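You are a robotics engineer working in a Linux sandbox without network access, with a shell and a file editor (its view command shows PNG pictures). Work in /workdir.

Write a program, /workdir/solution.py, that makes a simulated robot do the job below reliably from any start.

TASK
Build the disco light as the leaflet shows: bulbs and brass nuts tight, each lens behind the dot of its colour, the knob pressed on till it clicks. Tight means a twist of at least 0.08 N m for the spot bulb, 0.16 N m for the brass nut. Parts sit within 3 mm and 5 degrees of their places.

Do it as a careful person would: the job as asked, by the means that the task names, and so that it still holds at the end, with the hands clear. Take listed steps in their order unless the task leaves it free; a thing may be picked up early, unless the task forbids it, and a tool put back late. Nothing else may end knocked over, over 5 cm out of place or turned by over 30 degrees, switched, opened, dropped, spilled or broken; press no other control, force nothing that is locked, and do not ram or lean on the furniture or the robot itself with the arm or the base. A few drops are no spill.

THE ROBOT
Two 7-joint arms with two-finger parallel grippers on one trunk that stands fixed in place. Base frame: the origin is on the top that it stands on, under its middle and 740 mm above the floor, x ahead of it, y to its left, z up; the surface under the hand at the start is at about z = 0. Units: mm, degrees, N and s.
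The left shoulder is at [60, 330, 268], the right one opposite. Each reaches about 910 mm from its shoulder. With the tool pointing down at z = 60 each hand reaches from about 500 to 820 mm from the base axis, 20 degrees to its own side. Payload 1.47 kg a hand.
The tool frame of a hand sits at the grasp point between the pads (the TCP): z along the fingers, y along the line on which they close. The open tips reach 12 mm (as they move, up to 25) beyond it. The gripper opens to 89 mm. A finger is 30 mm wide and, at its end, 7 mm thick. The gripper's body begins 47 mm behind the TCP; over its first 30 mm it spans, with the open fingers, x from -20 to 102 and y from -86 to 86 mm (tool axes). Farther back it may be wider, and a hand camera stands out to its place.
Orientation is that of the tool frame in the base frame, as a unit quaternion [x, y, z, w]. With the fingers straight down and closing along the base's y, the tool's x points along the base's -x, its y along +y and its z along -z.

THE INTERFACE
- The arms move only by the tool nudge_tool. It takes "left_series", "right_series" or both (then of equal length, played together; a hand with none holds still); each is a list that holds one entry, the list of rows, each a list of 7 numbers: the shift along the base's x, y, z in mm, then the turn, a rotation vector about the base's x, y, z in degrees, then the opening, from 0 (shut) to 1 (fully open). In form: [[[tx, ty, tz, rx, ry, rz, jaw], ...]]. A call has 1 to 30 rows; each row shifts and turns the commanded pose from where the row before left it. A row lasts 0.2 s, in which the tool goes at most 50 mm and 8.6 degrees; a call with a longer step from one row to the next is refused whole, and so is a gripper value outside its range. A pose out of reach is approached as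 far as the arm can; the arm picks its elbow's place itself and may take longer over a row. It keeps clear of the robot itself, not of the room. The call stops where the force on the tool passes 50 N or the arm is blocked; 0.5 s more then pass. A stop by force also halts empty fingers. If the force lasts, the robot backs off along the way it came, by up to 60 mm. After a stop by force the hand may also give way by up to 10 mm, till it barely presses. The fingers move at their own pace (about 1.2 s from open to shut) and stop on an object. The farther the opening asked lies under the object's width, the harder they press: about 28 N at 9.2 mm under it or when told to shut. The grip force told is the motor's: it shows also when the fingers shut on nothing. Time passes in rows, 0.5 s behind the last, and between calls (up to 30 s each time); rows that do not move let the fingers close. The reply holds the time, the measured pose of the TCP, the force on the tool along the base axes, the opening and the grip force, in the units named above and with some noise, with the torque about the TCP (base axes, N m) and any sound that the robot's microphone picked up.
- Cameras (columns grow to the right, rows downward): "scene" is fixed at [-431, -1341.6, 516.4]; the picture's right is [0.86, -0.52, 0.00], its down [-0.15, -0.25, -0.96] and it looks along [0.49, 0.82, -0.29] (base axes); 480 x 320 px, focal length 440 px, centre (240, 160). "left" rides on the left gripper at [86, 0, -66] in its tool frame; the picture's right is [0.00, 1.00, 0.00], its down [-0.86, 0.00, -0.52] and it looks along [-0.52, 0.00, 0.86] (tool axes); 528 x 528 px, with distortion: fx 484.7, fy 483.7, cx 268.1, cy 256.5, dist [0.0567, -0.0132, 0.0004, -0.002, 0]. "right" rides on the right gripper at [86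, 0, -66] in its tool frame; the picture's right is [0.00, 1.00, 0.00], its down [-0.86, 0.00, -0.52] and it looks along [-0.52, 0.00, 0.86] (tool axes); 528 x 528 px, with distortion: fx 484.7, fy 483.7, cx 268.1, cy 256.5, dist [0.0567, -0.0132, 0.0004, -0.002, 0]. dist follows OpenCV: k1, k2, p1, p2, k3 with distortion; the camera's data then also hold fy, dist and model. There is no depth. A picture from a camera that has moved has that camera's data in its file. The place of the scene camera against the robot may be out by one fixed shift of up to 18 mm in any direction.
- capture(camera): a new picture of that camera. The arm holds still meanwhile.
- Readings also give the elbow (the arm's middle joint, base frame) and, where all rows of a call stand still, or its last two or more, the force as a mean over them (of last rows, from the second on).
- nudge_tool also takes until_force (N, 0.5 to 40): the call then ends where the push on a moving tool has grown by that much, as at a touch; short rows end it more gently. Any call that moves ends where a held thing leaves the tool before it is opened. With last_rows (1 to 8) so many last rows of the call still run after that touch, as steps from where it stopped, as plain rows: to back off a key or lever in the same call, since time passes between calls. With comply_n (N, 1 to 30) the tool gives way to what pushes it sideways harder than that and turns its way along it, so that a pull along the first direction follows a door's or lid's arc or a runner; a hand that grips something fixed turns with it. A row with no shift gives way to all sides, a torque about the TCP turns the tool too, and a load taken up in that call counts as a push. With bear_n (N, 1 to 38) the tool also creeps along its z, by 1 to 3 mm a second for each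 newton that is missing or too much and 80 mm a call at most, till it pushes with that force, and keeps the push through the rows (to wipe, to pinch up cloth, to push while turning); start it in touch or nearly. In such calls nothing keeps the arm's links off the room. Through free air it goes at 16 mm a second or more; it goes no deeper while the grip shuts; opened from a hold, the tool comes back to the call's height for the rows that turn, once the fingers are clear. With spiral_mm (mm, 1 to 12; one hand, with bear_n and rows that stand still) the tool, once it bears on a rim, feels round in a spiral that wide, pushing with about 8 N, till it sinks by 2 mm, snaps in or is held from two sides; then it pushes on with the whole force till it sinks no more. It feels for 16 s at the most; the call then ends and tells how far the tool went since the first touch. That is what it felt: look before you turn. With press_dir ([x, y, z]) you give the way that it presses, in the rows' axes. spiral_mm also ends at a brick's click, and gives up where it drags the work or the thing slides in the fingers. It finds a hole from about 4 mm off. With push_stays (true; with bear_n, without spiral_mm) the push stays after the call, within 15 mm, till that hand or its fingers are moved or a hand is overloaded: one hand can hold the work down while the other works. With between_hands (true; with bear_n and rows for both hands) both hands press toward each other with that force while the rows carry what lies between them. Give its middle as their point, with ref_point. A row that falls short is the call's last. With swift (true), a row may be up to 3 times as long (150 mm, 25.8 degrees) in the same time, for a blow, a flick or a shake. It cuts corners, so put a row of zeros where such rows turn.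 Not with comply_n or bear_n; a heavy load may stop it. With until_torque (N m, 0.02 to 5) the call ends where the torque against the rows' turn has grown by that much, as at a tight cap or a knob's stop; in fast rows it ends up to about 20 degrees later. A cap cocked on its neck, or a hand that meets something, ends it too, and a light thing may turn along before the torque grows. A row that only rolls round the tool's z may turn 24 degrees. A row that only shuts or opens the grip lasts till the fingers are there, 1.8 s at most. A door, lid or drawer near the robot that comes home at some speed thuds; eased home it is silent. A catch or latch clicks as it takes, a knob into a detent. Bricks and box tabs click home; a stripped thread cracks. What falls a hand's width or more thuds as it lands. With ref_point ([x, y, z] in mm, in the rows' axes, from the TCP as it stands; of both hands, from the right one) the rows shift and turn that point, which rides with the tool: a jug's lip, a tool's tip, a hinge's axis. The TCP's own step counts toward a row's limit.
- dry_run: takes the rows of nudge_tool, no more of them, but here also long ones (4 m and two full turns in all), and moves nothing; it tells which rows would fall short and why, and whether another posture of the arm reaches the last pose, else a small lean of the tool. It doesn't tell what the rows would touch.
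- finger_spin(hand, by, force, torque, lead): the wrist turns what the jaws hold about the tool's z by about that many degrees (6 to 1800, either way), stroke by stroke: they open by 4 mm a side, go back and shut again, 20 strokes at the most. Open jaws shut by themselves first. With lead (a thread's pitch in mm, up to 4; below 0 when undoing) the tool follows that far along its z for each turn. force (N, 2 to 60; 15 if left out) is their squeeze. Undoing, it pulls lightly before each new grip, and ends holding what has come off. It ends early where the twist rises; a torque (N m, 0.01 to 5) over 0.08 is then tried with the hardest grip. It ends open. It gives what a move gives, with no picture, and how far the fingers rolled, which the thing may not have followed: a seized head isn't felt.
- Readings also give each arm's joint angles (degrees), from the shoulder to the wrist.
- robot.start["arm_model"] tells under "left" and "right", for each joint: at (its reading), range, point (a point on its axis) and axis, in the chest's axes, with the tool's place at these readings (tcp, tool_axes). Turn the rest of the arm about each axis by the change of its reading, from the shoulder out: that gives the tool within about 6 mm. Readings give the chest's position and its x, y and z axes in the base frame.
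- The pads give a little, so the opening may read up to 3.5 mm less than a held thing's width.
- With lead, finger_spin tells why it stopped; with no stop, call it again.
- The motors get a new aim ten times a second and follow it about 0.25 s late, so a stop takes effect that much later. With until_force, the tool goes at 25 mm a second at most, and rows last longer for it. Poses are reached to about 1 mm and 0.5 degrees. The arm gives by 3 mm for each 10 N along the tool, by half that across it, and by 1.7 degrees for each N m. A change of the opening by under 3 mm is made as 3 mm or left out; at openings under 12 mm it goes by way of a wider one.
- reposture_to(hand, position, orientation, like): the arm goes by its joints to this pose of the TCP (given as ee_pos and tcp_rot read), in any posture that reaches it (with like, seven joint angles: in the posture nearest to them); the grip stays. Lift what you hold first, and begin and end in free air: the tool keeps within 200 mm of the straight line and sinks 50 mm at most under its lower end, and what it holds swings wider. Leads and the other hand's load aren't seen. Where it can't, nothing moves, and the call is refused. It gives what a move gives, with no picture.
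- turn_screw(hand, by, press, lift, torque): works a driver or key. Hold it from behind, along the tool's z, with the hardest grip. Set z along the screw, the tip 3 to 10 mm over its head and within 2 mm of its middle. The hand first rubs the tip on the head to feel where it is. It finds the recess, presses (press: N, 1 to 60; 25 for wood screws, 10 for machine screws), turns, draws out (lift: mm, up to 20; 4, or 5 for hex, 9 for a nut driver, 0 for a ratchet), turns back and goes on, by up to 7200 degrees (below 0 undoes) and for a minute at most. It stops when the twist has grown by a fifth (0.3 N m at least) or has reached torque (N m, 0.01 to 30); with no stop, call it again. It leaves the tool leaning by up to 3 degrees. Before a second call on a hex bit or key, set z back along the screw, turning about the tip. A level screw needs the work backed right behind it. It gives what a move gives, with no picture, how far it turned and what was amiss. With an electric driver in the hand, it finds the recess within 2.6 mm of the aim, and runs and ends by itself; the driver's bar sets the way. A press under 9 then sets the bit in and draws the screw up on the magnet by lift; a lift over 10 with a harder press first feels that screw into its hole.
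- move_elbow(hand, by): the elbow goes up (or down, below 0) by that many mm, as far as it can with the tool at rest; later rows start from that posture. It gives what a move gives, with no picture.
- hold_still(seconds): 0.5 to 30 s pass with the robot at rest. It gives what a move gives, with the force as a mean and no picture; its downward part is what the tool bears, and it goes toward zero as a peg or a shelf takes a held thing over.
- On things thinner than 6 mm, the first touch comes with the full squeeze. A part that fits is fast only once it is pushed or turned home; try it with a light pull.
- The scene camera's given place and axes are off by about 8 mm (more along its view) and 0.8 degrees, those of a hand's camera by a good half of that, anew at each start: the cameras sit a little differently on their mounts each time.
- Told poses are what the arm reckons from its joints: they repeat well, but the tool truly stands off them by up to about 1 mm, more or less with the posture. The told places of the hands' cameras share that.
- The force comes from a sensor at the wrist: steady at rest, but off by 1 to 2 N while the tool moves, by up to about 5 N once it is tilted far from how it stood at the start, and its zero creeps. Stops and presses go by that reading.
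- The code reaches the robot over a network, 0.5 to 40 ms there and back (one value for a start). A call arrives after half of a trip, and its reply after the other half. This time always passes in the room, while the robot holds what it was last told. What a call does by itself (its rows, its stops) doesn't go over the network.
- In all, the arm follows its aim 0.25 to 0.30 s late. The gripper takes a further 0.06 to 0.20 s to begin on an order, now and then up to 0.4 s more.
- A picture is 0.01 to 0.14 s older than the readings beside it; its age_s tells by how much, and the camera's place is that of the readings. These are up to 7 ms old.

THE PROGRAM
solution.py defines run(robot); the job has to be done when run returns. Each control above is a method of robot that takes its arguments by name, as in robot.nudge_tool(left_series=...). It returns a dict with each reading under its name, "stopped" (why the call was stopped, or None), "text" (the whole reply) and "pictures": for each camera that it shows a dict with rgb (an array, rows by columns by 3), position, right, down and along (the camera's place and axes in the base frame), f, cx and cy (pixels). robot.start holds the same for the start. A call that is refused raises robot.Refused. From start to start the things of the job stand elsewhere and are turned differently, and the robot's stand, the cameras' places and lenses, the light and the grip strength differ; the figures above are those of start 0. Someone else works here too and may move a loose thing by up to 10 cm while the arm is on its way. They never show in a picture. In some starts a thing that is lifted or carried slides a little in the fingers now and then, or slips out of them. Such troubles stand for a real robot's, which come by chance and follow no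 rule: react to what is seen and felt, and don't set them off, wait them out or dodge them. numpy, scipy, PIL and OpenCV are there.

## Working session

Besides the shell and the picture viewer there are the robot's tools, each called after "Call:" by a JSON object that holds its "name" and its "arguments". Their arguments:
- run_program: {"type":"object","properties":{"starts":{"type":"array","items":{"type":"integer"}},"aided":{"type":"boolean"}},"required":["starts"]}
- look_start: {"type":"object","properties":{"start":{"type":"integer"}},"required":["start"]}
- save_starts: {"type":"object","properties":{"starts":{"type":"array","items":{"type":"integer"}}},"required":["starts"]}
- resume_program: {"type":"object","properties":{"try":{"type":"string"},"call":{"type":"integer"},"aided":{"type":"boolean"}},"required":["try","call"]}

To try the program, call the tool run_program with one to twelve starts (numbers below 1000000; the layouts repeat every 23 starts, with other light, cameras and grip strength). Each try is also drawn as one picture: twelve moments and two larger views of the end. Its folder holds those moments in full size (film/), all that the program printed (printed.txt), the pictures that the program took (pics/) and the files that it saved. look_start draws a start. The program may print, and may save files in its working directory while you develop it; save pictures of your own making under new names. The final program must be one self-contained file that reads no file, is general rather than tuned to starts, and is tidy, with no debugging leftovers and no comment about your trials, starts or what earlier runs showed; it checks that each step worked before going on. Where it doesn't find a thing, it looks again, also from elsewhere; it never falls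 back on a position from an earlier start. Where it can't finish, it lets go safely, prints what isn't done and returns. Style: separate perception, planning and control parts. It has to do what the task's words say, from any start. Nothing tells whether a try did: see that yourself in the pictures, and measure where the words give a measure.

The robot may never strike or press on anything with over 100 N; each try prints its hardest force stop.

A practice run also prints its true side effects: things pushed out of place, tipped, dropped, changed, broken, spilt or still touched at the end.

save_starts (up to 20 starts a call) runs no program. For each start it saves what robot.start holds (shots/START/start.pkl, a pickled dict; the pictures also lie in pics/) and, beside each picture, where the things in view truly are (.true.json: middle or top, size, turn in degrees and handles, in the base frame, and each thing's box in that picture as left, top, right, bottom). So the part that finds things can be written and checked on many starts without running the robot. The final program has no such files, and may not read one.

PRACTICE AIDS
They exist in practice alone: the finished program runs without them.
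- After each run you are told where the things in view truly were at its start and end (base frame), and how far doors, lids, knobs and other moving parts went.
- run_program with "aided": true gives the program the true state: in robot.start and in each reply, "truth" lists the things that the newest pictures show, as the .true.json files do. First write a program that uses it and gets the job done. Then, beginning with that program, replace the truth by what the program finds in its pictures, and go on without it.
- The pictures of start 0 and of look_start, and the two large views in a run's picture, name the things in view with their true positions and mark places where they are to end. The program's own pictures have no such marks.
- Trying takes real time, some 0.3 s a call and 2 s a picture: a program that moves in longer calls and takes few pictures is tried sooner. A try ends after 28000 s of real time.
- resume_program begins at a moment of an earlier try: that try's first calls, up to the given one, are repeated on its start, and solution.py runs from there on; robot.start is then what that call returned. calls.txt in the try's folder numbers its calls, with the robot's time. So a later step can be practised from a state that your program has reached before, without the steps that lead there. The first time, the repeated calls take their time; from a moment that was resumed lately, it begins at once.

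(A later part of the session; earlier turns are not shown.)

Call:
{"name": "run_program", "arguments": {"starts": [10,5,2,4,6,8,9,12,13,14,15,16], "aided": true}}

```text
start 10: the program ran to its end; ended at 1238 s after 513 calls; force stops 0; side effects: none; picture: runs/027_start10/film.png
truly, at the start (base frame, mm): disco light case middle [334.0, -255.0, 73.0], turned -99.0 degrees; lamp barrel middle [352.0, -470.0, 38.0], turned 4.0 degrees; red lens middle [191.0, -531.0, 14.0], turned 24.0 degrees; lamp barrel middle [375.0, -560.0, 38.0], turned -4.0 degrees; green lens middle [275.0, -465.0, 14.0], turned 0.0 degrees; lamp barrel middle [404.0, -665.0, 38.0], turned -2.0 degrees; blue lens middle [291.0, -543.0, 14.0], turned 1.0 degrees; spot bulb middle [141.0, -11.0, 38.0], turned 6.0 degrees; brass nut middle [103.0, -491.0, 8.0], turned 28.0 degrees; brass nut middle [206.0, -599.0, 8.0], turned 39.0 degrees; speed knob middle [156.0, -338.0, 10.0], turned 27.0 degrees; leaflet middle [560.0, -292.0, 133.0], turned -94.0 degrees; bulb block middle [148.0, -71.0, 13.0], turned -84.0 degrees
truly, at the end (base frame, mm): disco light case middle [334.0, -255.0, 73.0], turned -99.0 degrees; lamp barrel middle [366.0, -184.0, 88.0], turned 66.0 degrees; red lens middle [366.0, -183.0, 132.0], turned 116.0 degrees; lamp barrel middle [343.0, -332.0, 88.0], turned 53.0 degrees; green lens middle [355.0, -258.0, 132.0], turned 38.0 degrees; lamp barrel middle [354.0, -258.0, 88.0], turned 78.0 degrees; blue lens middle [343.0, -332.0, 132.0], turned 49.0 degrees; front plate middle [354.0, -257.0, 131.0], turned -99.0 degrees; speed knob middle [287.0, -286.0, 62.0], turned 38.0 degrees
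   hard knob fetch      station [ 156.17 -338.37    0.  ] lean 25 spin 0 cost 101
! 498 t=1199.6 finge screw_down>screw p=[333.0, -391.7, 162.3] F=[-1.0, -0.1, -0.3] w=36.5 g=0.1 q=[-45, -39, 32, 158, 23, 60, 82] {'fingers rolled': 680.0, 'strokes': 6} it turns too hard, or the strokes slip, at about 0.19 N m
end cpu 81 pictures 96

start 5: the program ran to its end; ended at 1195 s after 511 calls; force stops 0; side effects: none; picture: runs/027_start5/film.png
truly, at the start (base frame, mm): disco light case middle [317.0, -252.0, 73.0], turned -79.0 degrees; lamp barrel middle [401.0, -469.0, 38.0], turned -6.0 degrees; red lens middle [234.0, -669.0, 14.0], turned 33.0 degrees; lamp barrel middle [372.0, -552.0, 38.0], turned 16.0 degrees; green lens middle [162.0, -375.0, 14.0], turned 26.0 degrees; lamp barrel middle [462.0, -641.0, 38.0], turned 9.0 degrees; blue lens middle [286.0, -499.0, 14.0], turned 11.0 degrees; front plate middle [437.0, 100.0, 16.0], turned -84.0 degrees; spot bulb middle [122.0, 92.0, 38.0], turned 16.0 degrees; spot bulb middle [138.0, 34.0, 38.0], turned 16.0 degrees; spot bulb middle [154.0, -24.0, 38.0], turned 16.0 degrees; brass nut middle [169.0, -512.0, 8.0], turned 34.0 degrees; brass nut middle [179.0, -576.0, 8.0], turned 2.0 degrees; speed knob middle [199.0, -454.0, 10.0], turned 20.0 degrees; plate rest middle [437.0, 100.0, 7.0], turned -84.0 degrees; bulb block middle [138.0, 34.0, 13.0], turned -74.0 degrees
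truly, at the end (base frame, mm): disco light case middle [316.0, -252.0, 73.0], turned -79.0 degrees; lamp barrel middle [322.0, -174.0, 88.0], turned 69.0 degrees; red lens middle [322.0, -174.0, 132.0], turned 122.0 degrees; lamp barrel middle [337.0, -248.0, 88.0], turned 107.0 degrees; green lens middle [337.0, -248.0, 132.0], turned 76.0 degrees; lamp barrel middle [351.0, -322.0, 88.0], turned 27.0 degrees; blue lens middle [351.0, -321.0, 132.0], turned 43.0 degrees; front plate middle [336.0, -248.0, 131.0], turned -79.0 degrees; brass nut middle [362.0, -380.0, 141.0], turned 79.0 degrees; brass nut middle [310.0, -115.0, 141.0], turned 24.0 degrees; speed knob middle [282.0, -296.0, 62.0], turned 77.0 degrees
   hold knob call 61 [-3.38 -0.    1.29  0.    2.17  0.  ]
   HELD call 144 put_on>aim_again off [ 1.16 -0.26  2.48] tilt 1 vs 0
   hold bulb call 144 [ 0.    0.   -2.72  0.   -0.   -0.  ]
! 506 t=1189.4 finge screw_down>screw p=[361.9, -379.8, 163.0] F=[0.6, -0.4, -0.3] w=35.6 g=0.2 q=[-36, -31, 26, 154, 16, 56, 64] {'fingers rolled': 680.0, 'strokes': 6} it turns too hard, or the strokes slip, at about 0.23 N m
end cpu 82 pictures 96

start 2: the program ran to its end; ended at 1220 s after 508 calls; force stops 0; side effects: none; picture: runs/027_start2/film.png
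truly, at the start (base frame, mm): disco light case middle [324.0, -247.0, 73.0], turned -88.0 degrees; lamp barrel middle [454.0, -453.0, 38.0], turned -20.0 degrees; red lens middle [272.0, -653.0, 14.0], turned 20.0 degrees; lamp barrel middle [462.0, -558.0, 38.0], turned 15.0 degrees; green lens middle [309.0, -449.0, 14.0], turned 7.0 degrees; lamp barrel middle [387.0, -640.0, 38.0], turned 7.0 degrees; blue lens middle [336.0, -530.0, 14.0], turned 14.0 degrees; front plate middle [286.0, 125.0, 16.0], turned -82.0 degrees; spot bulb middle [132.0, 38.0, 38.0], turned -8.0 degrees; spot bulb middle [124.0, -21.0, 38.0], turned -8.0 degrees; spot bulb middle [115.0, -80.0, 38.0], turned -8.0 degrees; brass nut middle [126.0, -412.0, 8.0], turned 7.0 degrees; brass nut middle [177.0, -615.0, 8.0], turned -30.0 degrees; speed knob middle [244.0, -457.0, 10.0], turned 11.0 degrees; leaflet middle [581.0, -133.0, 133.0], turned -80.0 degrees; plate rest middle [286.0, 125.0, 7.0], turned -82.0 degrees
truly, at the end (base frame, mm): disco light case middle [323.0, -247.0, 73.0], turned -88.0 degrees; lamp barrel middle [341.0, -171.0, 88.0], turned 45.0 degrees; red lens middle [340.0, -171.0, 132.0], turned 94.0 degrees; lamp barrel middle [347.0, -321.0, 88.0], turned 18.0 degrees; green lens middle [344.0, -246.0, 132.0], turned 81.0 degrees; lamp barrel middle [344.0, -246.0, 88.0], turned 98.0 degrees; blue lens middle [347.0, -321.0, 132.0], turned 53.0 degrees; front plate middle [343.0, -246.0, 131.0], turned -88.0 degrees; brass nut middle [349.0, -381.0, 141.0], turned 20.0 degrees; speed knob middle [283.0, -286.0, 62.0], turned 63.0 degrees
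! 502 t=1213.1 finge screw_down>screw p=[349.1, -381.0, 163.0] F=[-0.3, 0.5, -0.1] w=36.4 g=0.1 q=[-31, -33, 21, 156, 14, 56, 96] {'fingers rolled': 680.0, 'strokes': 6} it turns too hard, or the strokes slip, at about 0.21 N m
end cpu 77 pictures 96

start 4: the program ran to its end; ended at 1277 s after 533 calls; force stops 0; side effects: none; picture: runs/027_start4/film.png
truly, at the start (base frame, mm): disco light case middle [256.0, -251.0, 73.0], turned -80.0 degrees; lamp barrel middle [359.0, -476.0, 38.0], turned 5.0 degrees; red lens middle [149.0, -600.0, 14.0], turned 8.0 degrees; lamp barrel middle [361.0, -552.0, 38.0], turned 8.0 degrees; green lens middle [274.0, -465.0, 14.0], turned 2.0 degrees; lamp barrel middle [403.0, -635.0, 38.0], turned 3.0 degrees; blue lens middle [278.0, -597.0, 14.0], turned 17.0 degrees; front plate middle [448.0, 100.0, 16.0], turned -112.0 degrees; brass nut middle [155.0, -514.0, 8.0], turned -29.0 degrees; brass nut middle [79.0, -538.0, 8.0], turned 18.0 degrees; speed knob middle [214.0, -465.0, 10.0], turned 15.0 degrees; plate rest middle [448.0, 100.0, 7.0], turned -112.0 degrees; leaflet middle [567.0, -344.0, 133.0], turned -91.0 degrees; filter packet middle [670.0, 280.0, 15.0], turned -85.0 degrees
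truly, at the end (base frame, mm): disco light case middle [255.0, -252.0, 73.0], turned -80.0 degrees; lamp barrel middle [263.0, -175.0, 88.0], turned 85.0 degrees; red lens middle [262.0, -175.0, 132.0], turned 104.0 degrees; lamp barrel middle [276.0, -249.0, 88.0], turned 115.0 degrees; green lens middle [275.0, -249.0, 132.0], turned 74.0 degrees; lamp barrel middle [287.0, -322.0, 88.0], turned 25.0 degrees; blue lens middle [208.0, -653.0, 14.0], turned 20.0 degrees; front plate middle [275.0, -249.0, 131.0], turned -81.0 degrees; spot bulb middle [288.0, -322.0, 82.0], turned -91.0 degrees; brass nut middle [298.0, -381.0, 141.0], turned -62.0 degrees; brass nut middle [252.0, -115.0, 141.0], turned -17.0 degrees; speed knob middle [220.0, -296.0, 62.0], turned 67.0 degrees
   ASTRAY blue lens [208.0, -653.0, 14.0] tilt 0 by 89 call 298 fetch
   SETBACK ('the blue lens is not where it was',) fetch call 298
end cpu 105 pictures 103

start 6: the program ran to its end; ended at 1729 s after 768 calls; force stops 0; side effects: none; picture: runs/027_start6/film.png
truly, at the start (base frame, mm): disco light case middle [291.0, -254.0, 73.0], turned -83.0 degrees; lamp barrel middle [427.0, -450.0, 38.0], turned 11.0 degrees; red lens middle [250.0, -650.0, 14.0], turned 2.0 degrees; lamp barrel middle [391.0, -542.0, 38.0], turned -24.0 degrees; green lens middle [275.0, -472.0, 14.0], turned -4.0 degrees; lamp barrel middle [421.0, -627.0, 38.0], turned -16.0 degrees; blue lens middle [249.0, -572.0, 14.0], turned -1.0 degrees; front plate middle [397.0, 90.0, 16.0], turned -111.0 degrees; spot bulb middle [220.0, 92.0, 38.0], turned -20.0 degrees; spot bulb middle [199.0, 36.0, 38.0], turned -20.0 degrees; spot bulb middle [178.0, -20.0, 38.0], turned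 -20.0 degrees; brass nut middle [130.0, -435.0, 8.0], turned 15.0 degrees; brass nut middle [138.0, -530.0, 8.0], turned -18.0 degrees; speed knob middle [174.0, -364.0, 10.0], turned -19.0 degrees; plate rest middle [397.0, 90.0, 7.0], turned -111.0 degrees; bulb block middle [199.0, 36.0, 13.0], turned -110.0 degrees
truly, at the end (base frame, mm): disco light case middle [292.0, -253.0, 73.0], turned -83.0 degrees; lamp barrel middle [312.0, -251.0, 88.0], turned 81.0 degrees; red lens middle [303.0, -176.0, 132.0], turned 82.0 degrees; lamp barrel middle [320.0, -325.0, 88.0], turned -14.0 degrees; green lens middle [312.0, -251.0, 132.0], turned 55.0 degrees; lamp barrel middle [303.0, -176.0, 88.0], turned 75.0 degrees; blue lens middle [276.0, -566.0, 14.0], turned -31.0 degrees; front plate middle [311.0, -251.0, 131.0], turned -84.0 degrees; spot bulb middle [320.0, -325.0, 82.0], turned -107.0 degrees; brass nut middle [327.0, -385.0, 141.0], turned 27.0 degrees; brass nut middle [296.0, -117.0, 141.0], turned -39.0 degrees; speed knob middle [254.0, -295.0, 62.0], turned -52.0 degrees
) put_on>go_over>travel>swing call 97
   hard knob fetch      station [ 176.15 -288.59    0.  ] lean -30 spin 240 cost 45
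147 reposture_to put_on>go_over>travel>swing REFUSED it found no way there; nothing moved {'hand': 'right', 'position': [216.09891121509264, -272.5356729734274, 149.77905659587412], 'orientation': [0.9779069440475909, -0.024504485339781706, -0.20759790145654158, 0.0008064072012609963], 'like': [11.032164592054762, -37.00087412663024, 1.4438802870572767, 161.11454522922253, 6.300919405734435, 79.35
   SETBACK ('the robot refused a move: it found no way there; nothing moved',) put_on>go_over>travel>swing call 147
   hard knob fetch      station [ 176.13 -288.25    0.  ] lean -30 spin 240 cost 45
197 reposture_to put_on>go_over>travel>swing REFUSED it found no way there; nothing moved {'hand': 'right', 'position': [215.47132344358414, -272.33285327292094, 149.5453034825831], 'orientation': [0.9780502688196039, -0.022915307544867754, -0.20710499745048505, 0.00028350142766857977], 'like': [11.261449168649193, -37.205134697754886, 1.2875669424594793, 161.27475731237575, 6.266396886271609, 79.
   SETBACK ('the robot refused a move: it found no way there; nothing moved',) put_on>go_over>travel>swing call 197
! 200 t=352.6 nudge free_hand>put_back>set_down>descend>feel p=[178.3, -274.5, 51.1] F=[-0.5, 0.1, 0.0] w=9.1 g=0.1 q=[46, -27, 3, 176, -16, 58, 160]  stopped in row 9 (right hand): the held thing left the tool; the commanded pose is now the measured one
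   SETBACK ('the knob slipped out of the fingers',) free_hand>put_back>set_down>descend>feel call 200
   hard knob fetch      station [ 183.54 -283.95    0.  ] lean 20 spin 15 cost 39
! 487 t=969.2 repos put_on>go_over>travel>swing p=[306.2, -497.1, 188.2] F=[-0.1, -0.5, 1.5] w=31.2 g=0.1 q=[-34, -33, 0, 154, -1, 59, -1] {'heard': 'thud'} stopped (right hand): the held thing left the tool; the commanded pose is now the measured one
   SETBACK ('the blue lens slipped out of the fingers',) put_on>go_over>travel>swing call 487
   HELD call 533 put_on>aim_again off [ 0.94 -0.2   7.33] tilt 0 vs 0
   hold green lens call 533 [ 0.    0.   -7.23 -0.    0.   -0.  ]
! 667 t=1360.5 nudge fetch>withdraw>move p=[161.3, -480.9, 139.5] F=[0.2, 0.0, 0.4] w=12.5 g=0.0 q=[-55, -27, -2, 157, 0, 77, 0]  stopped in row 3 (right hand): the held thing left the tool; the commanded pose is now the measured one
   SETBACK ('the nut slipped out of the fingers',) fetch>withdraw>move call 667
end cpu 247 pictures 173

start 8: the program ran to its end; ended at 1285 s after 564 calls; force stops 0; side effects: none; picture: runs/027_start8/film.png
truly, at the start (base frame, mm): disco light case middle [286.0, -248.0, 73.0], turned -79.0 degrees; lamp barrel middle [376.0, -473.0, 38.0], turned 7.0 degrees; red lens middle [164.0, -567.0, 14.0], turned -20.0 degrees; lamp barrel middle [350.0, -556.0, 38.0], turned -4.0 degrees; green lens middle [275.0, -465.0, 14.0], turned 0.0 degrees; lamp barrel middle [444.0, -618.0, 38.0], turned 5.0 degrees; blue lens middle [267.0, -569.0, 14.0], turned -7.0 degrees; front plate middle [327.0, 104.0, 16.0], turned -87.0 degrees; spot bulb middle [123.0, 98.0, 38.0], turned 13.0 degrees; spot bulb middle [136.0, 39.0, 38.0], turned 13.0 degrees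; spot bulb middle [150.0, -19.0, 38.0], turned 13.0 degrees; brass nut middle [94.0, -585.0, 8.0], turned -29.0 degrees; leaflet middle [532.0, -170.0, 133.0], turned -98.0 degrees; plate rest middle [327.0, 104.0, 7.0], turned -87.0 degrees; bulb block middle [136.0, 39.0, 13.0], turned -77.0 degrees
truly, at the end (base frame, mm): disco light case middle [286.0, -248.0, 73.0], turned -79.0 degrees; lamp barrel middle [292.0, -170.0, 88.0], turned 89.0 degrees; red lens middle [292.0, -170.0, 132.0], turned 72.0 degrees; lamp barrel middle [306.0, -244.0, 88.0], turned 89.0 degrees; green lens middle [307.0, -244.0, 132.0], turned 43.0 degrees; lamp barrel middle [320.0, -317.0, 88.0], turned 21.0 degrees; blue lens middle [320.0, -318.0, 132.0], turned 35.0 degrees; front plate middle [305.0, -245.0, 131.0], turned -79.0 degrees; brass nut middle [331.0, -377.0, 141.0], turned 11.0 degrees; brass nut middle [281.0, -111.0, 141.0], turned 8.0 degrees; speed knob middle [252.0, -293.0, 62.0], turned 84.0 degrees
   ASTRAY lamp barrel [446.0, -499.0, 38.0] tilt 0 by 76 call 247 fetch
   SETBACK ('the barrel is not where it was',) fetch call 247
! 549 t=1246.2 finge screw_down>screw p=[331.1, -376.3, 163.0] F=[0.5, 0.6, -0.4] w=36.4 g=0.1 q=[-30, -37, 19, 159, 14, 58, 65] {'fingers rolled': 680.0, 'strokes': 6} it turns too hard, or the strokes slip, at about 0.17 N m
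end cpu 111 pictures 109

start 9: the program ran to its end; ended at 1209 s after 513 calls; force stops 0; side effects: none; picture: runs/027_start9/film.png
truly, at the start (base frame, mm): disco light case middle [297.0, -248.0, 73.0], turned -87.0 degrees; lamp barrel middle [365.0, -475.0, 38.0], turned -2.0 degrees; red lens middle [199.0, -659.0, 14.0], turned 14.0 degrees; lamp barrel middle [445.0, -555.0, 38.0], turned -23.0 degrees; green lens middle [281.0, -476.0, 14.0], turned -4.0 degrees; lamp barrel middle [362.0, -653.0, 38.0], turned 30.0 degrees; blue lens middle [221.0, -566.0, 14.0], turned -15.0 degrees; front plate middle [365.0, 97.0, 16.0], turned -108.0 degrees; spot bulb middle [156.0, 73.0, 38.0], turned -15.0 degrees; spot bulb middle [140.0, 15.0, 38.0], turned -15.0 degrees; spot bulb middle [124.0, -43.0, 38.0], turned -15.0 degrees; brass nut middle [135.0, -444.0, 8.0], turned -35.0 degrees; brass nut middle [343.0, -584.0, 8.0], turned -7.0 degrees; speed knob middle [212.0, -456.0, 10.0], turned 37.0 degrees; plate rest middle [365.0, 97.0, 7.0], turned -108.0 degrees; bulb block middle [140.0, 15.0, 13.0], turned -105.0 degrees
truly, at the end (base frame, mm): disco light case middle [298.0, -248.0, 73.0], turned -87.0 degrees; lamp barrel middle [314.0, -171.0, 88.0], turned 72.0 degrees; red lens middle [314.0, -171.0, 132.0], turned 130.0 degrees; lamp barrel middle [318.0, -247.0, 88.0], turned 56.0 degrees; green lens middle [318.0, -247.0, 132.0], turned 47.0 degrees; lamp barrel middle [322.0, -321.0, 88.0], turned 51.0 degrees; blue lens middle [322.0, -321.0, 132.0], turned 44.0 degrees; front plate middle [318.0, -247.0, 131.0], turned -87.0 degrees; brass nut middle [325.0, -381.0, 141.0], turned 4.0 degrees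; speed knob middle [258.0, -287.0, 62.0], turned 92.0 degrees
! 508 t=1202.8 finge screw_down>screw p=[324.9, -381.2, 162.7] F=[0.3, -0.1, -0.6] w=36.4 g=0.1 q=[-40, -41, 28, 160, 21, 60, 72] {'fingers rolled': 680.0, 'strokes': 6} it turns too hard, or the strokes slip, at about 0.20 N m
end cpu 78 pictures 96

start 12: the program ran to its end; ended at 1333 s after 560 calls; force stops 0; side effects: none; picture: runs/027_start12/film.png
truly, at the start (base frame, mm): disco light case middle [330.0, -146.0, 73.0], turned -45.0 degrees; lamp barrel middle [544.0, -201.0, 38.0], turned 46.0 degrees; red lens middle [573.0, -516.0, 14.0], turned 18.0 degrees; lamp barrel middle [610.0, -303.0, 38.0], turned 62.0 degrees; green lens middle [302.0, -346.0, 14.0], turned 44.0 degrees; lamp barrel middle [632.0, -422.0, 38.0], turned 36.0 degrees; blue lens middle [348.0, -405.0, 14.0], turned 52.0 degrees; front plate middle [132.0, 121.0, 16.0], turned -40.0 degrees; spot bulb middle [41.0, -131.0, 38.0], turned 60.0 degrees; spot bulb middle [93.0, -161.0, 38.0], turned 60.0 degrees; spot bulb middle [145.0, -191.0, 38.0], turned 60.0 degrees; brass nut middle [372.0, -465.0, 8.0], turned 59.0 degrees; brass nut middle [415.0, -490.0, 8.0], turned 37.0 degrees; speed knob middle [438.0, -375.0, 10.0], turned 78.0 degrees; leaflet middle [653.0, -35.0, 133.0], turned -44.0 degrees; bulb block middle [93.0, -161.0, 13.0], turned -30.0 degrees
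truly, at the end (base frame, mm): disco light case middle [330.0, -146.0, 73.0], turned -45.0 degrees; lamp barrel middle [345.0, -131.0, 88.0], turned 32.0 degrees; red lens middle [292.0, -78.0, 132.0], turned 79.0 degrees; lamp barrel middle [292.0, -78.0, 88.0], turned 146.0 degrees; green lens middle [346.0, -132.0, 132.0], turned 77.0 degrees; lamp barrel middle [398.0, -184.0, 88.0], turned 59.0 degrees; blue lens middle [398.0, -185.0, 132.0], turned 96.0 degrees; front plate middle [345.0, -132.0, 131.0], turned -45.0 degrees; brass nut middle [440.0, -227.0, 141.0], turned 27.0 degrees; brass nut middle [249.0, -36.0, 141.0], turned -6.0 degrees; speed knob middle [327.0, -202.0, 62.0], turned 115.0 degrees; filter packet middle [205.0, 460.0, 15.0], turned -40.0 degrees
! 278 t=623.8 nudge fetch>withdraw>move p=[611.3, -304.4, 106.6] F=[0.3, 0.2, 0.2] w=40.9 g=0.0 q=[4, 23, -1, 107, 1, 50, 0]  stopped in row 2 (right hand): the held thing left the tool; the commanded pose is now the measured one
   SETBACK ('the barrel slipped out of the fingers',) fetch>withdraw>move call 278
   HELD call 399 put_on>aim_again off [-1.06 -0.77  5.58] tilt 1 vs 0
   hold red lens call 399 [ 0.    0.   -4.19 -0.   -0.    0.  ]
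! 543 t=1292.6 finge screw_down>screw p=[440.3, -227.8, 162.7] F=[0.3, -0.2, 0.0] w=35.5 g=0.0 q=[4, -10, 10, 139, 3, 51, 45] {'fingers rolled': 650.0, 'strokes': 6} it turns too hard, or the strokes slip, at about 0.18 N m
end cpu 127 pictures 110

start 13: the program ran to its end; ended at 1297 s after 521 calls; force stops 0; side effects: none; picture: runs/027_start13/film.png
truly, at the start (base frame, mm): disco light case middle [318.0, -186.0, 73.0], turned -44.0 degrees; lamp barrel middle [543.0, -248.0, 38.0], turned 31.0 degrees; red lens middle [539.0, -531.0, 14.0], turned 53.0 degrees; lamp barrel middle [609.0, -308.0, 38.0], turned 74.0 degrees; green lens middle [305.0, -374.0, 14.0], turned 34.0 degrees; lamp barrel middle [708.0, -335.0, 38.0], turned 83.0 degrees; blue lens middle [478.0, -421.0, 14.0], turned 40.0 degrees; front plate middle [127.0, 112.0, 16.0], turned -40.0 degrees; spot bulb middle [40.0, -158.0, 38.0], turned 59.0 degrees; spot bulb middle [91.0, -189.0, 38.0], turned 59.0 degrees; spot bulb middle [142.0, -220.0, 38.0], turned 59.0 degrees; brass nut middle [361.0, -447.0, 8.0], turned 8.0 degrees; brass nut middle [373.0, -529.0, 8.0], turned 54.0 degrees; speed knob middle [225.0, -359.0, 10.0], turned 8.0 degrees; leaflet middle [529.0, 67.0, 133.0], turned -52.0 degrees
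truly, at the end (base frame, mm): disco light case middle [319.0, -186.0, 73.0], turned -44.0 degrees; lamp barrel middle [332.0, -172.0, 88.0], turned 23.0 degrees; red lens middle [279.0, -120.0, 132.0], turned 122.0 degrees; lamp barrel middle [279.0, -120.0, 88.0], turned 73.0 degrees; green lens middle [254.0, -454.0, 14.0], turned 33.0 degrees; lamp barrel middle [387.0, -224.0, 88.0], turned 98.0 degrees; blue lens middle [386.0, -224.0, 132.0], turned 69.0 degrees; front plate middle [333.0, -173.0, 131.0], turned 136.0 degrees; brass nut middle [430.0, -265.0, 141.0], turned -85.0 degrees; brass nut middle [235.0, -79.0, 141.0], turned -28.0 degrees; speed knob middle [317.0, -243.0, 62.0], turned 33.0 degrees; filter packet middle [205.0, 460.0, 15.0], turned -40.0 degrees
   ASTRAY green lens [254.0, -454.0, 14.0] tilt 0 by 95 call 50 fetch
   SETBACK ('the green lens is not where it was',) fetch call 312
end cpu 118 pictures 102

start 14: the program ran to its end; ended at 1291 s after 540 calls; force stops 0; side effects: none; picture: runs/027_start14/film.png
truly, at the start (base frame, mm): disco light case middle [303.0, -253.0, 73.0], turned -93.0 degrees; lamp barrel middle [455.0, -368.0, 38.0], turned 0.0 degrees; red lens middle [242.0, -634.0, 14.0], turned -17.0 degrees; lamp barrel middle [388.0, -546.0, 38.0], turned -15.0 degrees; green lens middle [175.0, -364.0, 14.0], turned 28.0 degrees; lamp barrel middle [351.0, -641.0, 38.0], turned -26.0 degrees; blue lens middle [396.0, -459.0, 14.0], turned 9.0 degrees; front plate middle [363.0, 96.0, 16.0], turned -92.0 degrees; spot bulb middle [143.0, 80.0, 38.0], turned 38.0 degrees; spot bulb middle [180.0, 32.0, 38.0], turned 38.0 degrees; spot bulb middle [217.0, -15.0, 38.0], turned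 38.0 degrees; brass nut middle [179.0, -622.0, 8.0], turned 17.0 degrees; leaflet middle [620.0, -160.0, 133.0], turned -95.0 degrees; plate rest middle [363.0, 96.0, 7.0], turned -92.0 degrees; bulb block middle [180.0, 32.0, 13.0], turned -52.0 degrees
truly, at the end (base frame, mm): disco light case middle [303.0, -253.0, 73.0], turned -93.0 degrees; lamp barrel middle [327.0, -179.0, 88.0], turned 63.0 degrees; red lens middle [327.0, -179.0, 132.0], turned 84.0 degrees; lamp barrel middle [323.0, -255.0, 88.0], turned 61.0 degrees; green lens middle [323.0, -254.0, 132.0], turned 85.0 degrees; lamp barrel middle [320.0, -329.0, 88.0], turned 48.0 degrees; blue lens middle [320.0, -329.0, 132.0], turned 28.0 degrees; front plate middle [323.0, -254.0, 131.0], turned -93.0 degrees; brass nut middle [317.0, -389.0, 141.0], turned 35.0 degrees; speed knob middle [259.0, -289.0, 62.0], turned 57.0 degrees
   ASTRAY speed knob [237.0, -449.0, 10.0] tilt 0 by 63 call 53 fetch
   SETBACK ('the knob is not where it was',) fetch call 53
! 535 t=1284.5 finge screw_down>screw p=[317.1, -388.5, 162.5] F=[1.3, 0.3, 0.3] w=36.4 g=0.1 q=[-44, -44, 30, 160, 23, 62, 67] {'fingers rolled': 680.0, 'strokes': 6} it turns too hard, or the strokes slip, at about 0.23 N m
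end cpu 109 pictures 109

start 15: the program ran to its end; ended at 1236 s after 523 calls; force stops 0; side effects: none; picture: runs/027_start15/film.png
truly, at the start (base frame, mm): disco light case middle [273.0, -246.0, 73.0], turned -81.0 degrees; lamp barrel middle [407.0, -473.0, 38.0], turned 9.0 degrees; red lens middle [163.0, -574.0, 14.0], turned 36.0 degrees; lamp barrel middle [354.0, -560.0, 38.0], turned 0.0 degrees; green lens middle [287.0, -469.0, 14.0], turned -16.0 degrees; lamp barrel middle [358.0, -672.0, 38.0], turned -21.0 degrees; blue lens middle [281.0, -544.0, 14.0], turned 0.0 degrees; front plate middle [368.0, 126.0, 16.0], turned -94.0 degrees; spot bulb middle [157.0, 105.0, 38.0], turned 32.0 degrees; spot bulb middle [188.0, 54.0, 38.0], turned 32.0 degrees; spot bulb middle [220.0, 4.0, 38.0], turned 32.0 degrees; brass nut middle [191.0, -507.0, 8.0], turned -7.0 degrees; brass nut middle [90.0, -531.0, 8.0], turned -35.0 degrees; speed knob middle [122.0, -401.0, 10.0], turned -36.0 degrees; leaflet middle [587.0, -221.0, 133.0], turned -79.0 degrees; plate rest middle [368.0, 126.0, 7.0], turned -94.0 degrees
truly, at the end (base frame, mm): disco light case middle [273.0, -246.0, 73.0], turned -81.0 degrees; lamp barrel middle [282.0, -168.0, 88.0], turned 85.0 degrees; red lens middle [283.0, -168.0, 132.0], turned 127.0 degrees; lamp barrel middle [305.0, -316.0, 88.0], turned 16.0 degrees; green lens middle [294.0, -242.0, 132.0], turned 39.0 degrees; lamp barrel middle [293.0, -242.0, 88.0], turned 82.0 degrees; blue lens middle [305.0, -317.0, 132.0], turned 53.0 degrees; front plate middle [293.0, -242.0, 131.0], turned -81.0 degrees; brass nut middle [313.0, -376.0, 141.0], turned 5.0 degrees; brass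 nut middle [273.0, -109.0, 141.0], turned -64.0 degrees; speed knob middle [237.0, -289.0, 62.0], turned 36.0 degrees
   hard knob fetch      station [ 122.11 -400.93    0.  ] lean 35 spin 345 cost 50
end cpu 84 pictures 96

start 16: the program ran to its end; ended at 1272 s after 514 calls; force stops 0; side effects: none; picture: runs/027_start16/film.png
truly, at the start (base frame, mm): disco light case middle [238.0, -246.0, 73.0], turned -103.0 degrees; lamp barrel middle [386.0, -414.0, 38.0], turned 26.0 degrees; red lens middle [306.0, -648.0, 14.0], turned -32.0 degrees; lamp barrel middle [470.0, -536.0, 38.0], turned 21.0 degrees; green lens middle [288.0, -473.0, 14.0], turned 15.0 degrees; lamp barrel middle [397.0, -653.0, 38.0], turned 0.0 degrees; blue lens middle [207.0, -544.0, 14.0], turned 14.0 degrees; front plate middle [311.0, 137.0, 16.0], turned -80.0 degrees; spot bulb middle [195.0, 119.0, 38.0], turned -9.0 degrees; spot bulb middle [186.0, 60.0, 38.0], turned -9.0 degrees; spot bulb middle [177.0, 0.0, 38.0], turned -9.0 degrees; brass nut middle [149.0, -448.0, 8.0], turned -25.0 degrees; brass nut middle [121.0, -509.0, 8.0], turned 13.0 degrees; speed knob middle [209.0, -478.0, 10.0], turned -4.0 degrees; leaflet middle [543.0, -271.0, 133.0], turned -89.0 degrees; filter packet middle [670.0, 280.0, 15.0], turned -85.0 degrees
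truly, at the end (base frame, mm): disco light case middle [238.0, -245.0, 73.0], turned -103.0 degrees; lamp barrel middle [258.0, -250.0, 88.0], turned 72.0 degrees; red lens middle [275.0, -176.0, 132.0], turned 53.0 degrees; lamp barrel middle [274.0, -176.0, 88.0], turned 140.0 degrees; green lens middle [258.0, -249.0, 132.0], turned 79.0 degrees; lamp barrel middle [242.0, -323.0, 88.0], turned 75.0 degrees; blue lens middle [242.0, -323.0, 132.0], turned 72.0 degrees; front plate middle [258.0, -249.0, 131.0], turned -103.0 degrees; brass nut middle [228.0, -382.0, 141.0], turned -11.0 degrees; speed knob middle [189.0, -273.0, 62.0], turned 57.0 degrees
! 507 t=1264.5 finge screw_down>screw p=[228.6, -381.5, 162.6] F=[1.1, 0.0, 0.8] w=35.5 g=0.0 q=[0, -69, -16, 173, -16, 76, -65] {'fingers rolled': 680.0, 'strokes': 7} it turns too hard, or the strokes slip, at about 0.21 N m
end cpu 82 pictures 96
```

```bash
cd /workdir; grep -n -B3 -A3 "SETBACK" runs/027_start4/spy.txt | cut -c1-220; grep -n "^--" runs/027_start4/spy.txt; echo; for s in 8 12 10; do grep "finge" runs/027_start$s/spy.txt | tail -9 | cut -c1-260; echo; done
```

```text
361-296 capture fetch>look
362-297 t=645.5 nudge fetch>descend>feel p=[278.1, -596.9, 65.3] F=[-0.6, -0.5, -0.3] w=51.6 g=0.2 q=[-50, -5, -1, 154, -1, 31, 0]  
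363-298 capture fetch>look
364:   SETBACK ('the blue lens is not where it was',) fetch call 298
365-299 t=646.4 nudge free_hand>open_to p=[278.2, -597.0, 65.6] F=[-0.2, -0.5, -0.2] w=51.6 g=0.1 q=[-50, -5, -1, 154, -1, 31, 0]  
366-300 t=647.5 nudge free_hand>withdraw>move p=[277.8, -597.0, 151.5] F=[0.0, -0.6, -0.1] w=51.6 g=0.1 q=[-49, -18, -2, 149, -1, 49, 1]  
367-301 t=648.9 repos survey>look_from>travel>swing p=[129.3, -658.3, 391.7] F=[-0.6, -0.1, -0.6] w=51.6 g=0.1 q=[-75, -37, -2, 126, -1, 78, 1]  
45:-- knob x=37.5 call 44 t=61.5 cpu=32
93:-- bulb x=75 call 83 t=138.9 cpu=38
146:-- bulb x=0 call 126 t=271.4 cpu=41
199:-- bulb x=-75 call 169 t=398.6 cpu=44
253:-- barrel x=75 call 213 t=526.8 cpu=46
287:-- barrel x=0 call 239 t=564.5 cpu=48
323:-- barrel x=-75 call 267 t=601.1 cpu=50
355:-- blue lens x=75 call 291 t=635.2 cpu=52
395:-- blue lens x=75 call 328 t=673.5 cpu=80
396:-- green lens x=0 call 328 t=673.5 cpu=80
430:-- red lens x=-75 call 354 t=729.1 cpu=84
464:-- front plate x=0 call 380 t=762.2 cpu=87
496:-- nut x=-135 call 404 t=793.8 cpu=89
572:-- nut x=135 call 468 t=1030.8 cpu=98

209 t=511.1 finge screw_down>screw p=[291.5, -170.1, 120.9] F=[0.1, 0.3, 0.1] w=57.6 g=0.0 q=[16, -30, 21, 163, 14, 47, 27] {'fingers rolled': 334.0, 'strokes': 4} the twist at the wrist rose to the torque asked for
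467 t=896.1 finge screw_down>screw p=[280.6, -111.0, 167.7] F=[0.0, 0.1, -0.5] w=35.6 g=0.0 q=[12, -32, 32, 152, 20, 57, 78] {'fingers rolled': 720.0, 'strokes': 5} 
476 t=950.9 finge screw_down>screw p=[280.5, -111.2, 165.4] F=[0.1, 0.0, -0.8] w=35.6 g=0.2 q=[12, -31, 32, 152, 19, 57, 78] {'fingers rolled': 720.0, 'strokes': 5} 
485 t=1006.0 finge screw_down>screw p=[280.6, -111.1, 163.7] F=[-0.1, 0.2, -0.5] w=35.6 g=0.0 q=[12, -31, 31, 153, 19, 56, 78] {'fingers rolled': 720.0, 'strokes': 5} 
494 t=1035.6 finge screw_down>screw p=[280.2, -111.3, 162.8] F=[0.1, 0.0, -0.5] w=35.6 g=0.1 q=[36, -27, 9, 154, 5, 53, -36] {'fingers rolled': 113.0, 'strokes': 3} the twist at the wrist rose to the torque asked for
531 t=1126.1 finge screw_down>screw p=[331.1, -376.8, 167.2] F=[0.2, 0.3, -0.4] w=36.0 g=0.0 q=[-43, -42, 32, 158, 24, 62, 79] {'fingers rolled': 720.0, 'strokes': 5} 
540 t=1181.9 finge screw_down>screw p=[331.2, -376.2, 164.4] F=[0.5, 0.5, -0.5] w=36.0 g=0.2 q=[-43, -42, 33, 158, 24, 61, 79] {'fingers rolled': 720.0, 'strokes': 5} 
549 t=1246.2 finge screw_down>screw p=[331.1, -376.3, 163.0] F=[0.5, 0.6, -0.4] w=36.4 g=0.1 q=[-30, -37, 19, 159, 14, 58, 65] {'fingers rolled': 680.0, 'strokes': 6} it turns too hard, or the strokes slip, at about 0.17 N m
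558 t=1278.3 finge screw_down>screw p=[331.2, -375.9, 162.3] F=[0.2, 0.4, -0.5] w=36.4 g=0.1 q=[-11, -36, 1, 160, 1, 56, -64] {'fingers rolled': 72.0, 'strokes': 2} the twist at the wrist rose to the torque asked for

   SETBACK ('the barrel slipped out of the fingers',) fetch>withdraw>move call 278
462 t=937.9 finge screw_down>screw p=[250.0, -34.6, 166.6] F=[0.2, -0.7, -0.2] w=35.9 g=0.2 q=[11, -26, 44, 146, 22, 55, 116] {'fingers rolled': 720.0, 'strokes': 5} 
471 t=994.6 finge screw_down>screw p=[250.5, -35.3, 164.3] F=[0.1, -0.6, -0.2] w=35.9 g=0.0 q=[11, -25, 44, 146, 22, 55, 115] {'fingers rolled': 720.0, 'strokes': 5} 
480 t=1051.6 finge screw_down>screw p=[250.1, -35.5, 162.2] F=[0.1, -0.6, -0.2] w=35.9 g=0.1 q=[11, -25, 45, 146, 21, 55, 116] {'fingers rolled': 720.0, 'strokes': 5} 
489 t=1081.4 finge screw_down>screw p=[249.8, -35.4, 161.6] F=[0.3, -0.4, -0.2] w=36.5 g=0.1 q=[42, -19, 15, 147, 6, 51, 16] {'fingers rolled': 108.0, 'strokes': 3} the twist at the wrist rose to the torque asked for
525 t=1170.7 finge screw_down>screw p=[439.9, -227.7, 165.6] F=[0.3, -0.6, 0.0] w=35.5 g=0.0 q=[1, -10, 13, 139, 4, 51, 87] {'fingers rolled': 720.0, 'strokes': 5} 
534 t=1226.6 finge screw_down>screw p=[440.4, -227.6, 163.6] F=[0.2, -0.2, -0.2] w=35.5 g=0.0 q=[1, -10, 14, 139, 3, 51, 88] {'fingers rolled': 720.0, 'strokes': 5} 
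543 t=1292.6 finge screw_down>screw p=[440.3, -227.8, 162.7] F=[0.3, -0.2, 0.0] w=35.5 g=0.0 q=[4, -10, 10, 139, 3, 51, 45] {'fingers rolled': 650.0, 'strokes': 6} it turns too hard, or the strokes slip, at about 0.18 N m
552 t=1322.7 finge screw_down>screw p=[440.3, -228.1, 163.1] F=[0.2, -0.2, 0.0] w=36.5 g=0.1 q=[17, -10, -2, 139, 0, 51, -87] {'fingers rolled': 46.0, 'strokes': 2} the twist at the wrist rose to the torque asked for

204 t=520.1 finge screw_down>screw p=[365.1, -183.9, 120.2] F=[-0.9, 0.0, 0.0] w=57.6 g=0.1 q=[-1, -17, 28, 152, 11, 44, 42] {'fingers rolled': 347.0, 'strokes': 4} the twist at the wrist rose to the torque asked for
416 t=839.6 finge screw_down>screw p=[374.6, -124.8, 166.9] F=[-1.0, 0.0, 0.4] w=35.5 g=0.0 q=[8, -14, 24, 141, 7, 52, 97] {'fingers rolled': 720.0, 'strokes': 5} 
425 t=895.6 finge screw_down>screw p=[374.5, -125.0, 165.3] F=[-0.9, -0.3, 0.4] w=35.5 g=0.1 q=[9, -14, 24, 142, 7, 52, 97] {'fingers rolled': 720.0, 'strokes': 5} 
434 t=951.9 finge screw_down>screw p=[374.7, -124.8, 163.1] F=[-1.4, -0.4, 0.1] w=35.5 g=0.0 q=[9, -14, 24, 142, 7, 52, 97] {'fingers rolled': 720.0, 'strokes': 5} 
443 t=982.3 finge screw_down>screw p=[374.7, -124.5, 162.9] F=[-1.2, -0.2, -0.2] w=35.5 g=0.1 q=[27, -13, 6, 142, 2, 51, -21] {'fingers rolled': 110.0, 'strokes': 3} the twist at the wrist rose to the torque asked for
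479 t=1074.7 finge screw_down>screw p=[332.2, -391.4, 167.0] F=[-1.3, -0.4, 0.2] w=35.8 g=0.0 q=[-46, -41, 32, 157, 24, 61, 96] {'fingers rolled': 720.0, 'strokes': 5} 
488 t=1132.4 finge screw_down>screw p=[332.9, -392.0, 164.9] F=[-1.3, -0.5, -0.2] w=35.8 g=0.0 q=[-46, -40, 32, 157, 23, 61, 97] {'fingers rolled': 720.0, 'strokes': 5} 
498 t=1199.6 finge screw_down>screw p=[333.0, -391.7, 162.3] F=[-1.0, -0.1, -0.3] w=36.5 g=0.1 q=[-45, -39, 32, 158, 23, 60, 82] {'fingers rolled': 680.0, 'strokes': 6} it turns too hard, or the strokes slip, at about 0.19 N m
507 t=1231.0 finge screw_down>screw p=[333.2, -390.9, 162.8] F=[-1.0, -0.5, -0.6] w=36.5 g=0.0 q=[-9, -35, -4, 159, -3, 56, -68] {'fingers rolled': 46.0, 'strokes': 2} the twist at the wrist rose to the torque asked for
```

```bash
cd /workdir; sed -n 1,400p runs/027_start6/spy.txt | grep -v "survey" | sed -n 1,75p | cut -c1-330
```

```text
1 t=1.3 nudge make_room>move p=[67.9, -730.4, 400.0] F=[-0.1, -0.1, -0.5] w=88.8 g=0.1 q=[-79, -14, -8, 103, -2, 91, 93]  
2 t=2.5 nudge make_room>move p=[387.9, -52.4, 400.0] F=[-0.3, 0.1, 0.3] w=88.8 g=0.1 q=[45, 7, 5, 80, -1, 93, -130]  
3 t=4.5 repos make_room>swing p=[377.0, 214.8, 453.4] F=[-0.2, 0.2, 0.1] w=88.8 g=0.0 q=[18, -22, 2, 101, 0, 101, -65]  
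4 t=6.5 repos make_room>swing p=[236.9, 361.1, 430.0] F=[0.1, 0.1, 0.2] w=88.8 g=0.2 q=[-10, -51, 0, 122, 0, 109, 0]  
-- knob x=37.5 call 45 t=61.5 cpu=34
46 t=83.6 nudge fetch>open_to p=[294.7, -244.2, 215.5] F=[-0.3, 0.1, -0.2] w=30.7 g=0.1 q=[20, -46, 0, 156, 0, 70, 120]  
47 t=88.4 repos fetch>go_over>travel>swing p=[271.3, -344.4, 171.8] F=[-0.2, 0.0, -0.2] w=30.7 g=0.0 q=[-7, -39, 0, 158, 3, 74, 65]  
48 t=90.2 repos fetch>go_over>travel>swing p=[211.2, -404.4, 140.8] F=[-0.1, -0.1, 0.0] w=30.7 g=0.1 q=[-33, -32, -2, 160, 5, 78, 11]  
49 dry fetch>go_over>reaches every row is in reach
     station [ 173.7  -363.95    0.  ] lean 27 spin 330 cost 20
50 capture fetch>look
51 t=94.2 nudge fetch>descend>feel p=[185.9, -375.6, 64.4] F=[-0.1, 0.0, 0.2] w=30.7 g=0.1 q=[-31, -28, 0, 172, 8, 62, 10]  
52 capture fetch>look
   SETBACK ('the knob is not where it was',) fetch call 52
53 t=95.0 nudge free_hand>open_to p=[185.8, -375.5, 64.3] F=[-0.1, -0.1, 0.1] w=30.7 g=0.0 q=[-31, -28, 0, 172, 8, 62, 10]  
54 t=96.1 nudge free_hand>withdraw>move p=[212.5, -403.5, 140.6] F=[-0.4, 0.2, -0.2] w=30.7 g=0.1 q=[-32, -31, -2, 160, 5, 78, 11]  
-- knob x=37.5 call 81 t=122.3 cpu=63
82 t=148.8 nudge fetch>open_to p=[399.7, -708.1, 401.2] F=[-0.4, 0.0, -0.2] w=30.7 g=0.1 q=[-47, -14, -1, 114, 0, 54, 0]  
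83 t=154.7 repos fetch>go_over>travel>swing p=[453.9, -437.3, 290.3] F=[-0.2, -0.2, 0.0] w=30.7 g=0.2 q=[-14, -21, 0, 130, -4, 62, 54]  
84 t=156.5 repos fetch>go_over>travel>swing p=[338.0, -253.2, 201.3] F=[-0.4, -0.1, -0.1] w=30.7 g=0.0 q=[20, -27, 1, 146, -8, 71, 108]  
85 t=158.2 repos fetch>go_over>travel>swing p=[186.2, -229.2, 138.2] F=[-0.3, 0.0, -0.1] w=30.7 g=0.1 q=[51, -33, 5, 162, -10, 79, 159]  
86 dry fetch>go_over>reaches every row is in reach
     station [ 174.95 -290.75    0.  ] lean -30 spin 240 cost 50
87 capture fetch>look
88 t=159.1 nudge fetch>descend>move p=[186.5, -229.2, 138.2] F=[-0.4, -0.1, -0.4] w=30.7 g=0.0 q=[51, -33, 5, 162, -10, 79, 159]  
89 t=163.0 nudge fetch>descend>feel p=[178.6, -269.4, 66.1] F=[-0.4, -0.1, 0.1] w=30.7 g=0.1 q=[46, -30, 4, 174, -14, 63, 160]  
90 capture fetch>look
91 t=163.8 nudge fetch>descend>move p=[178.5, -269.3, 66.1] F=[-0.4, -0.1, -0.1] w=30.7 g=0.0 q=[46, -30, 4, 174, -14, 63, 160]  
92 t=165.9 nudge fetch>descend>feel p=[175.2, -287.0, 35.3] F=[-0.4, -0.2, -0.2] w=30.7 g=0.0 q=[43, -25, 4, 178, -18, 54, 161]  
93 t=167.0 nudge fetch>clasp>open_to p=[175.2, -287.0, 35.3] F=[-0.4, 0.0, 0.1] w=20.9 g=26.7 q=[43, -25, 4, 178, -18, 54, 161]  
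94 capture fetch>look
     held off [ 0.2  -0.35 -0.27] tilt 0 vs 0
95 t=168.0 nudge fetch>withdraw>move p=[178.1, -270.2, 65.2] F=[-0.3, -0.6, -0.2] w=20.9 g=26.4 q=[47, -30, 3, 174, -14, 63, 160]  
96 t=169.2 nudge fetch>withdraw>move p=[185.9, -228.7, 138.3] F=[-0.3, -0.5, -0.2] w=20.9 g=26.3 q=[51, -33, 5, 162, -10, 79, 159]  
97 reposture_to put_on>go_over>travel>swing REFUSED it found no way there; nothing moved {'hand': 'right', 'position': [214.34262412896288, -272.62938610823835, 149.43023185234452], 'orientation': [0.9777224837987465, -0.02481985890782402, -0.20842916755707644, -3.727827707072397e-05], 'like': [11.649469578364062, -37.3360799166
   SETBACK ('the robot refused a move: it found no way there; nothing moved',) put_on>go_over>travel>swing call 97
98 t=170.6 repos free_hand>put_back>travel>swing p=[187.0, -228.8, 139.1] F=[-0.6, -0.1, -0.2] w=20.9 g=26.6 q=[51, -33, 4, 162, -10, 79, 159]  
99 t=174.7 nudge free_hand>put_back>descend>feel p=[179.7, -269.7, 65.0] F=[-0.5, 0.0, -0.4] w=20.9 g=26.6 q=[46, -29, 4, 174, -14, 62, 160]  
100 t=179.1 nudge free_hand>put_back>set_down>descend>feel p=[176.6, -285.3, 35.0] F=[-0.4, -0.3, 0.5] w=20.9 g=26.5 q=[43, -24, 4, 178, -18, 54, 161]  stopped in row 19 (right hand): the force on the tool changed by as much as was asked; the commanded pose now lies on the row's line, as far along as the tool got
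101 t=180.3 nudge free_hand>put_back>open_to p=[176.6, -285.3, 34.9] F=[-0.2, -0.1, -0.1] w=30.7 g=0.1 q=[43, -24, 4, 178, -18, 54, 161]  
102 t=181.2 nudge free_hand>withdraw>move p=[179.0, -271.2, 65.5] F=[-0.4, -0.2, -0.3] w=30.7 g=0.0 q=[46, -30, 4, 174, -14, 63, 159]  
103 t=182.3 nudge free_hand>withdraw>move p=[186.7, -228.7, 139.3] F=[-0.4, -0.3, -0.3] w=30.7 g=0.0 q=[50, -33, 6, 162, -9, 79, 158]  
-- knob x=37.5 call 132 t=215.1 cpu=92
133 t=238.8 nudge fetch>open_to p=[298.2, -778.9, 401.0] F=[-0.4, -0.1, -0.2] w=30.7 g=0.1 q=[-61, -15, -1, 114, 0, 53, 0]  
134 t=244.2 repos fetch>go_over>travel>swing p=[432.0, -499.1, 289.5] F=[-0.4, -0.4, -0.2] w=30.7 g=0.1 q=[-22, -21, 0, 130, -4, 62, 54]  
135 t=246.0 repos fetch>go_over>travel>swing p=[344.6, -274.8, 200.9] F=[-0.4, -0.3, 0.1] w=30.7 g=0.0 q=[15, -27, 2, 146, -8, 70, 107]  
136 t=247.8 repos fetch>go_over>travel>swing p=[187.4, -227.1, 138.6] F=[-0.6, -0.1, -0.4] w=30.7 g=0.1 q=[51, -32, 5, 161, -10, 79, 159]  
137 dry fetch>go_over>reaches every row is in reach
     station [ 176.15 -288.59    0.  ] lean -30 spin 240 cost 45
138 capture fetch>look
139 t=252.0 nudge fetch>descend>feel p=[179.7, -268.4, 65.0] F=[-0.7, -0.2, -0.4] w=30.7 g=0.0 q=[47, -29, 4, 174, -14, 62, 160]  
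140 capture fetch>look
141 t=252.8 nudge fetch>descend>move p=[180.2, -268.1, 65.2] F=[-0.5, -0.1, -0.2] w=30.7 g=0.0 q=[46, -29, 4, 174, -14, 62, 160]  
142 t=254.7 nudge fetch>descend>feel p=[176.7, -284.5, 35.0] F=[-0.5, -0.1, -0.2] w=30.7 g=0.0 q=[43, -24, 4, 178, -18, 54, 161]  
143 t=256.0 nudge fetch>clasp>open_to p=[176.6, -284.5, 35.1] F=[-0.5, 0.0, 0.0] w=20.9 g=27.3 q=[43, -24, 4, 178, -18, 54, 161]  
144 capture fetch>look
     held off [ 0.79 -0.07 -0.16] tilt 0 vs 0
145 t=257.0 nudge fetch>withdraw>move p=[179.5, -267.9, 65.2] F=[-0.7, -0.2, -0.4] w=20.9 g=27.0 q=[48, -29, 3, 174, -15, 62, 160]  
146 t=258.1 nudge fetch>withdraw>move p=[187.2, -225.9, 138.7] F=[-0.2, -0.3, -0.1] w=20.9 g=26.7 q=[50, -32, 6, 161, -10, 78, 159]  
147 reposture_to put_on>go_over>travel>swing REFUSED it found no way there; nothing moved {'hand': 'right', 'position': [216.09891121509264, -272.5356729734274, 149.77905659587412], 'orientation': [0.9779069440475909, -0.024504485339781706, -0.20759790145654158, 0.0008064072012609963], 'like': [11.032164592054762, -37.0008741266
   SETBACK ('the robot refused a move: it found no way there; nothing moved',) put_on>go_over>travel>swing call 147
148 t=259.6 repos free_hand>put_back>travel>swing p=[187.5, -225.9, 138.6] F=[-0.6, -0.2, -0.4] w=20.9 g=27.1 q=[50, -32, 6, 161, -10, 78, 159]  
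149 t=263.7 nudge free_hand>put_back>descend>feel p=[179.7, -268.4, 64.8] F=[-0.4, -0.4, -0.3] w=20.9 g=26.8 q=[47, -29, 3, 174, -15, 62, 160]  
150 t=268.1 nudge free_hand>put_back>set_down>descend>feel p=[176.5, -284.0, 35.0] F=[-0.7, 0.0, 0.3] w=20.9 g=27.2 q=[44, -24, 3, 177, -18, 54, 161]  stopped in row 19 (right hand): the force on the tool changed by as much as was asked; the commanded pose now lies on the row's line, as far along as the tool got
151 t=269.3 nudge free_hand>put_back>open_to p=[176.5, -284.0, 35.0] F=[-0.5, 0.0, -0.3] w=30.7 g=0.1 q=[44, -24, 3, 177, -18, 54, 161]  
152 t=270.2 nudge free_hand>withdraw>move p=[179.0, -269.2, 65.5] F=[-0.6, -0.1, 0.1] w=30.7 g=0.1 q=[46, -29, 4, 174, -14, 62, 159]  
153 t=271.4 nudge free_hand>withdraw>move p=[187.1, -227.4, 139.3] F=[-0.6, -0.1, -0.4] w=30.7 g=0.1 q=[50, -33, 6, 162, -10, 79, 159]  
-- knob x=37.5 call 182 t=300.3 cpu=123
183 t=326.2 nudge fetch>open_to p=[380.0, -725.2, 400.7] F=[-0.5, 0.1, 0.0] w=30.7 g=0.1 q=[-49, -14, -2, 114, -1, 54, 0]  
184 t=331.3 repos fetch>go_over>travel>swing p=[451.0, -449.9, 289.8] F=[-0.5, 0.0, 0.1] w=30.7 g=0.1 q=[-15, -21, 0, 130, -4, 62, 53]  
185 t=333.0 repos fetch>go_over>travel>swing p=[340.2, -256.1, 201.2] F=[-0.5, 0.1, -0.1] w=30.7 g=0.1 q=[20, -27, 0, 146, -8, 70, 107]  
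186 t=334.8 repos fetch>go_over>travel>swing p=[186.9, -226.7, 138.4] F=[-0.4, 0.0, -0.1] w=30.7 g=0.1 q=[51, -32, 5, 161, -10, 78, 159]  
187 dry fetch>go_over>reaches every row is in reach
     station [ 176.13 -288.25    0.  ] lean -30 spin 240 cost 45
188 capture fetch>look
```

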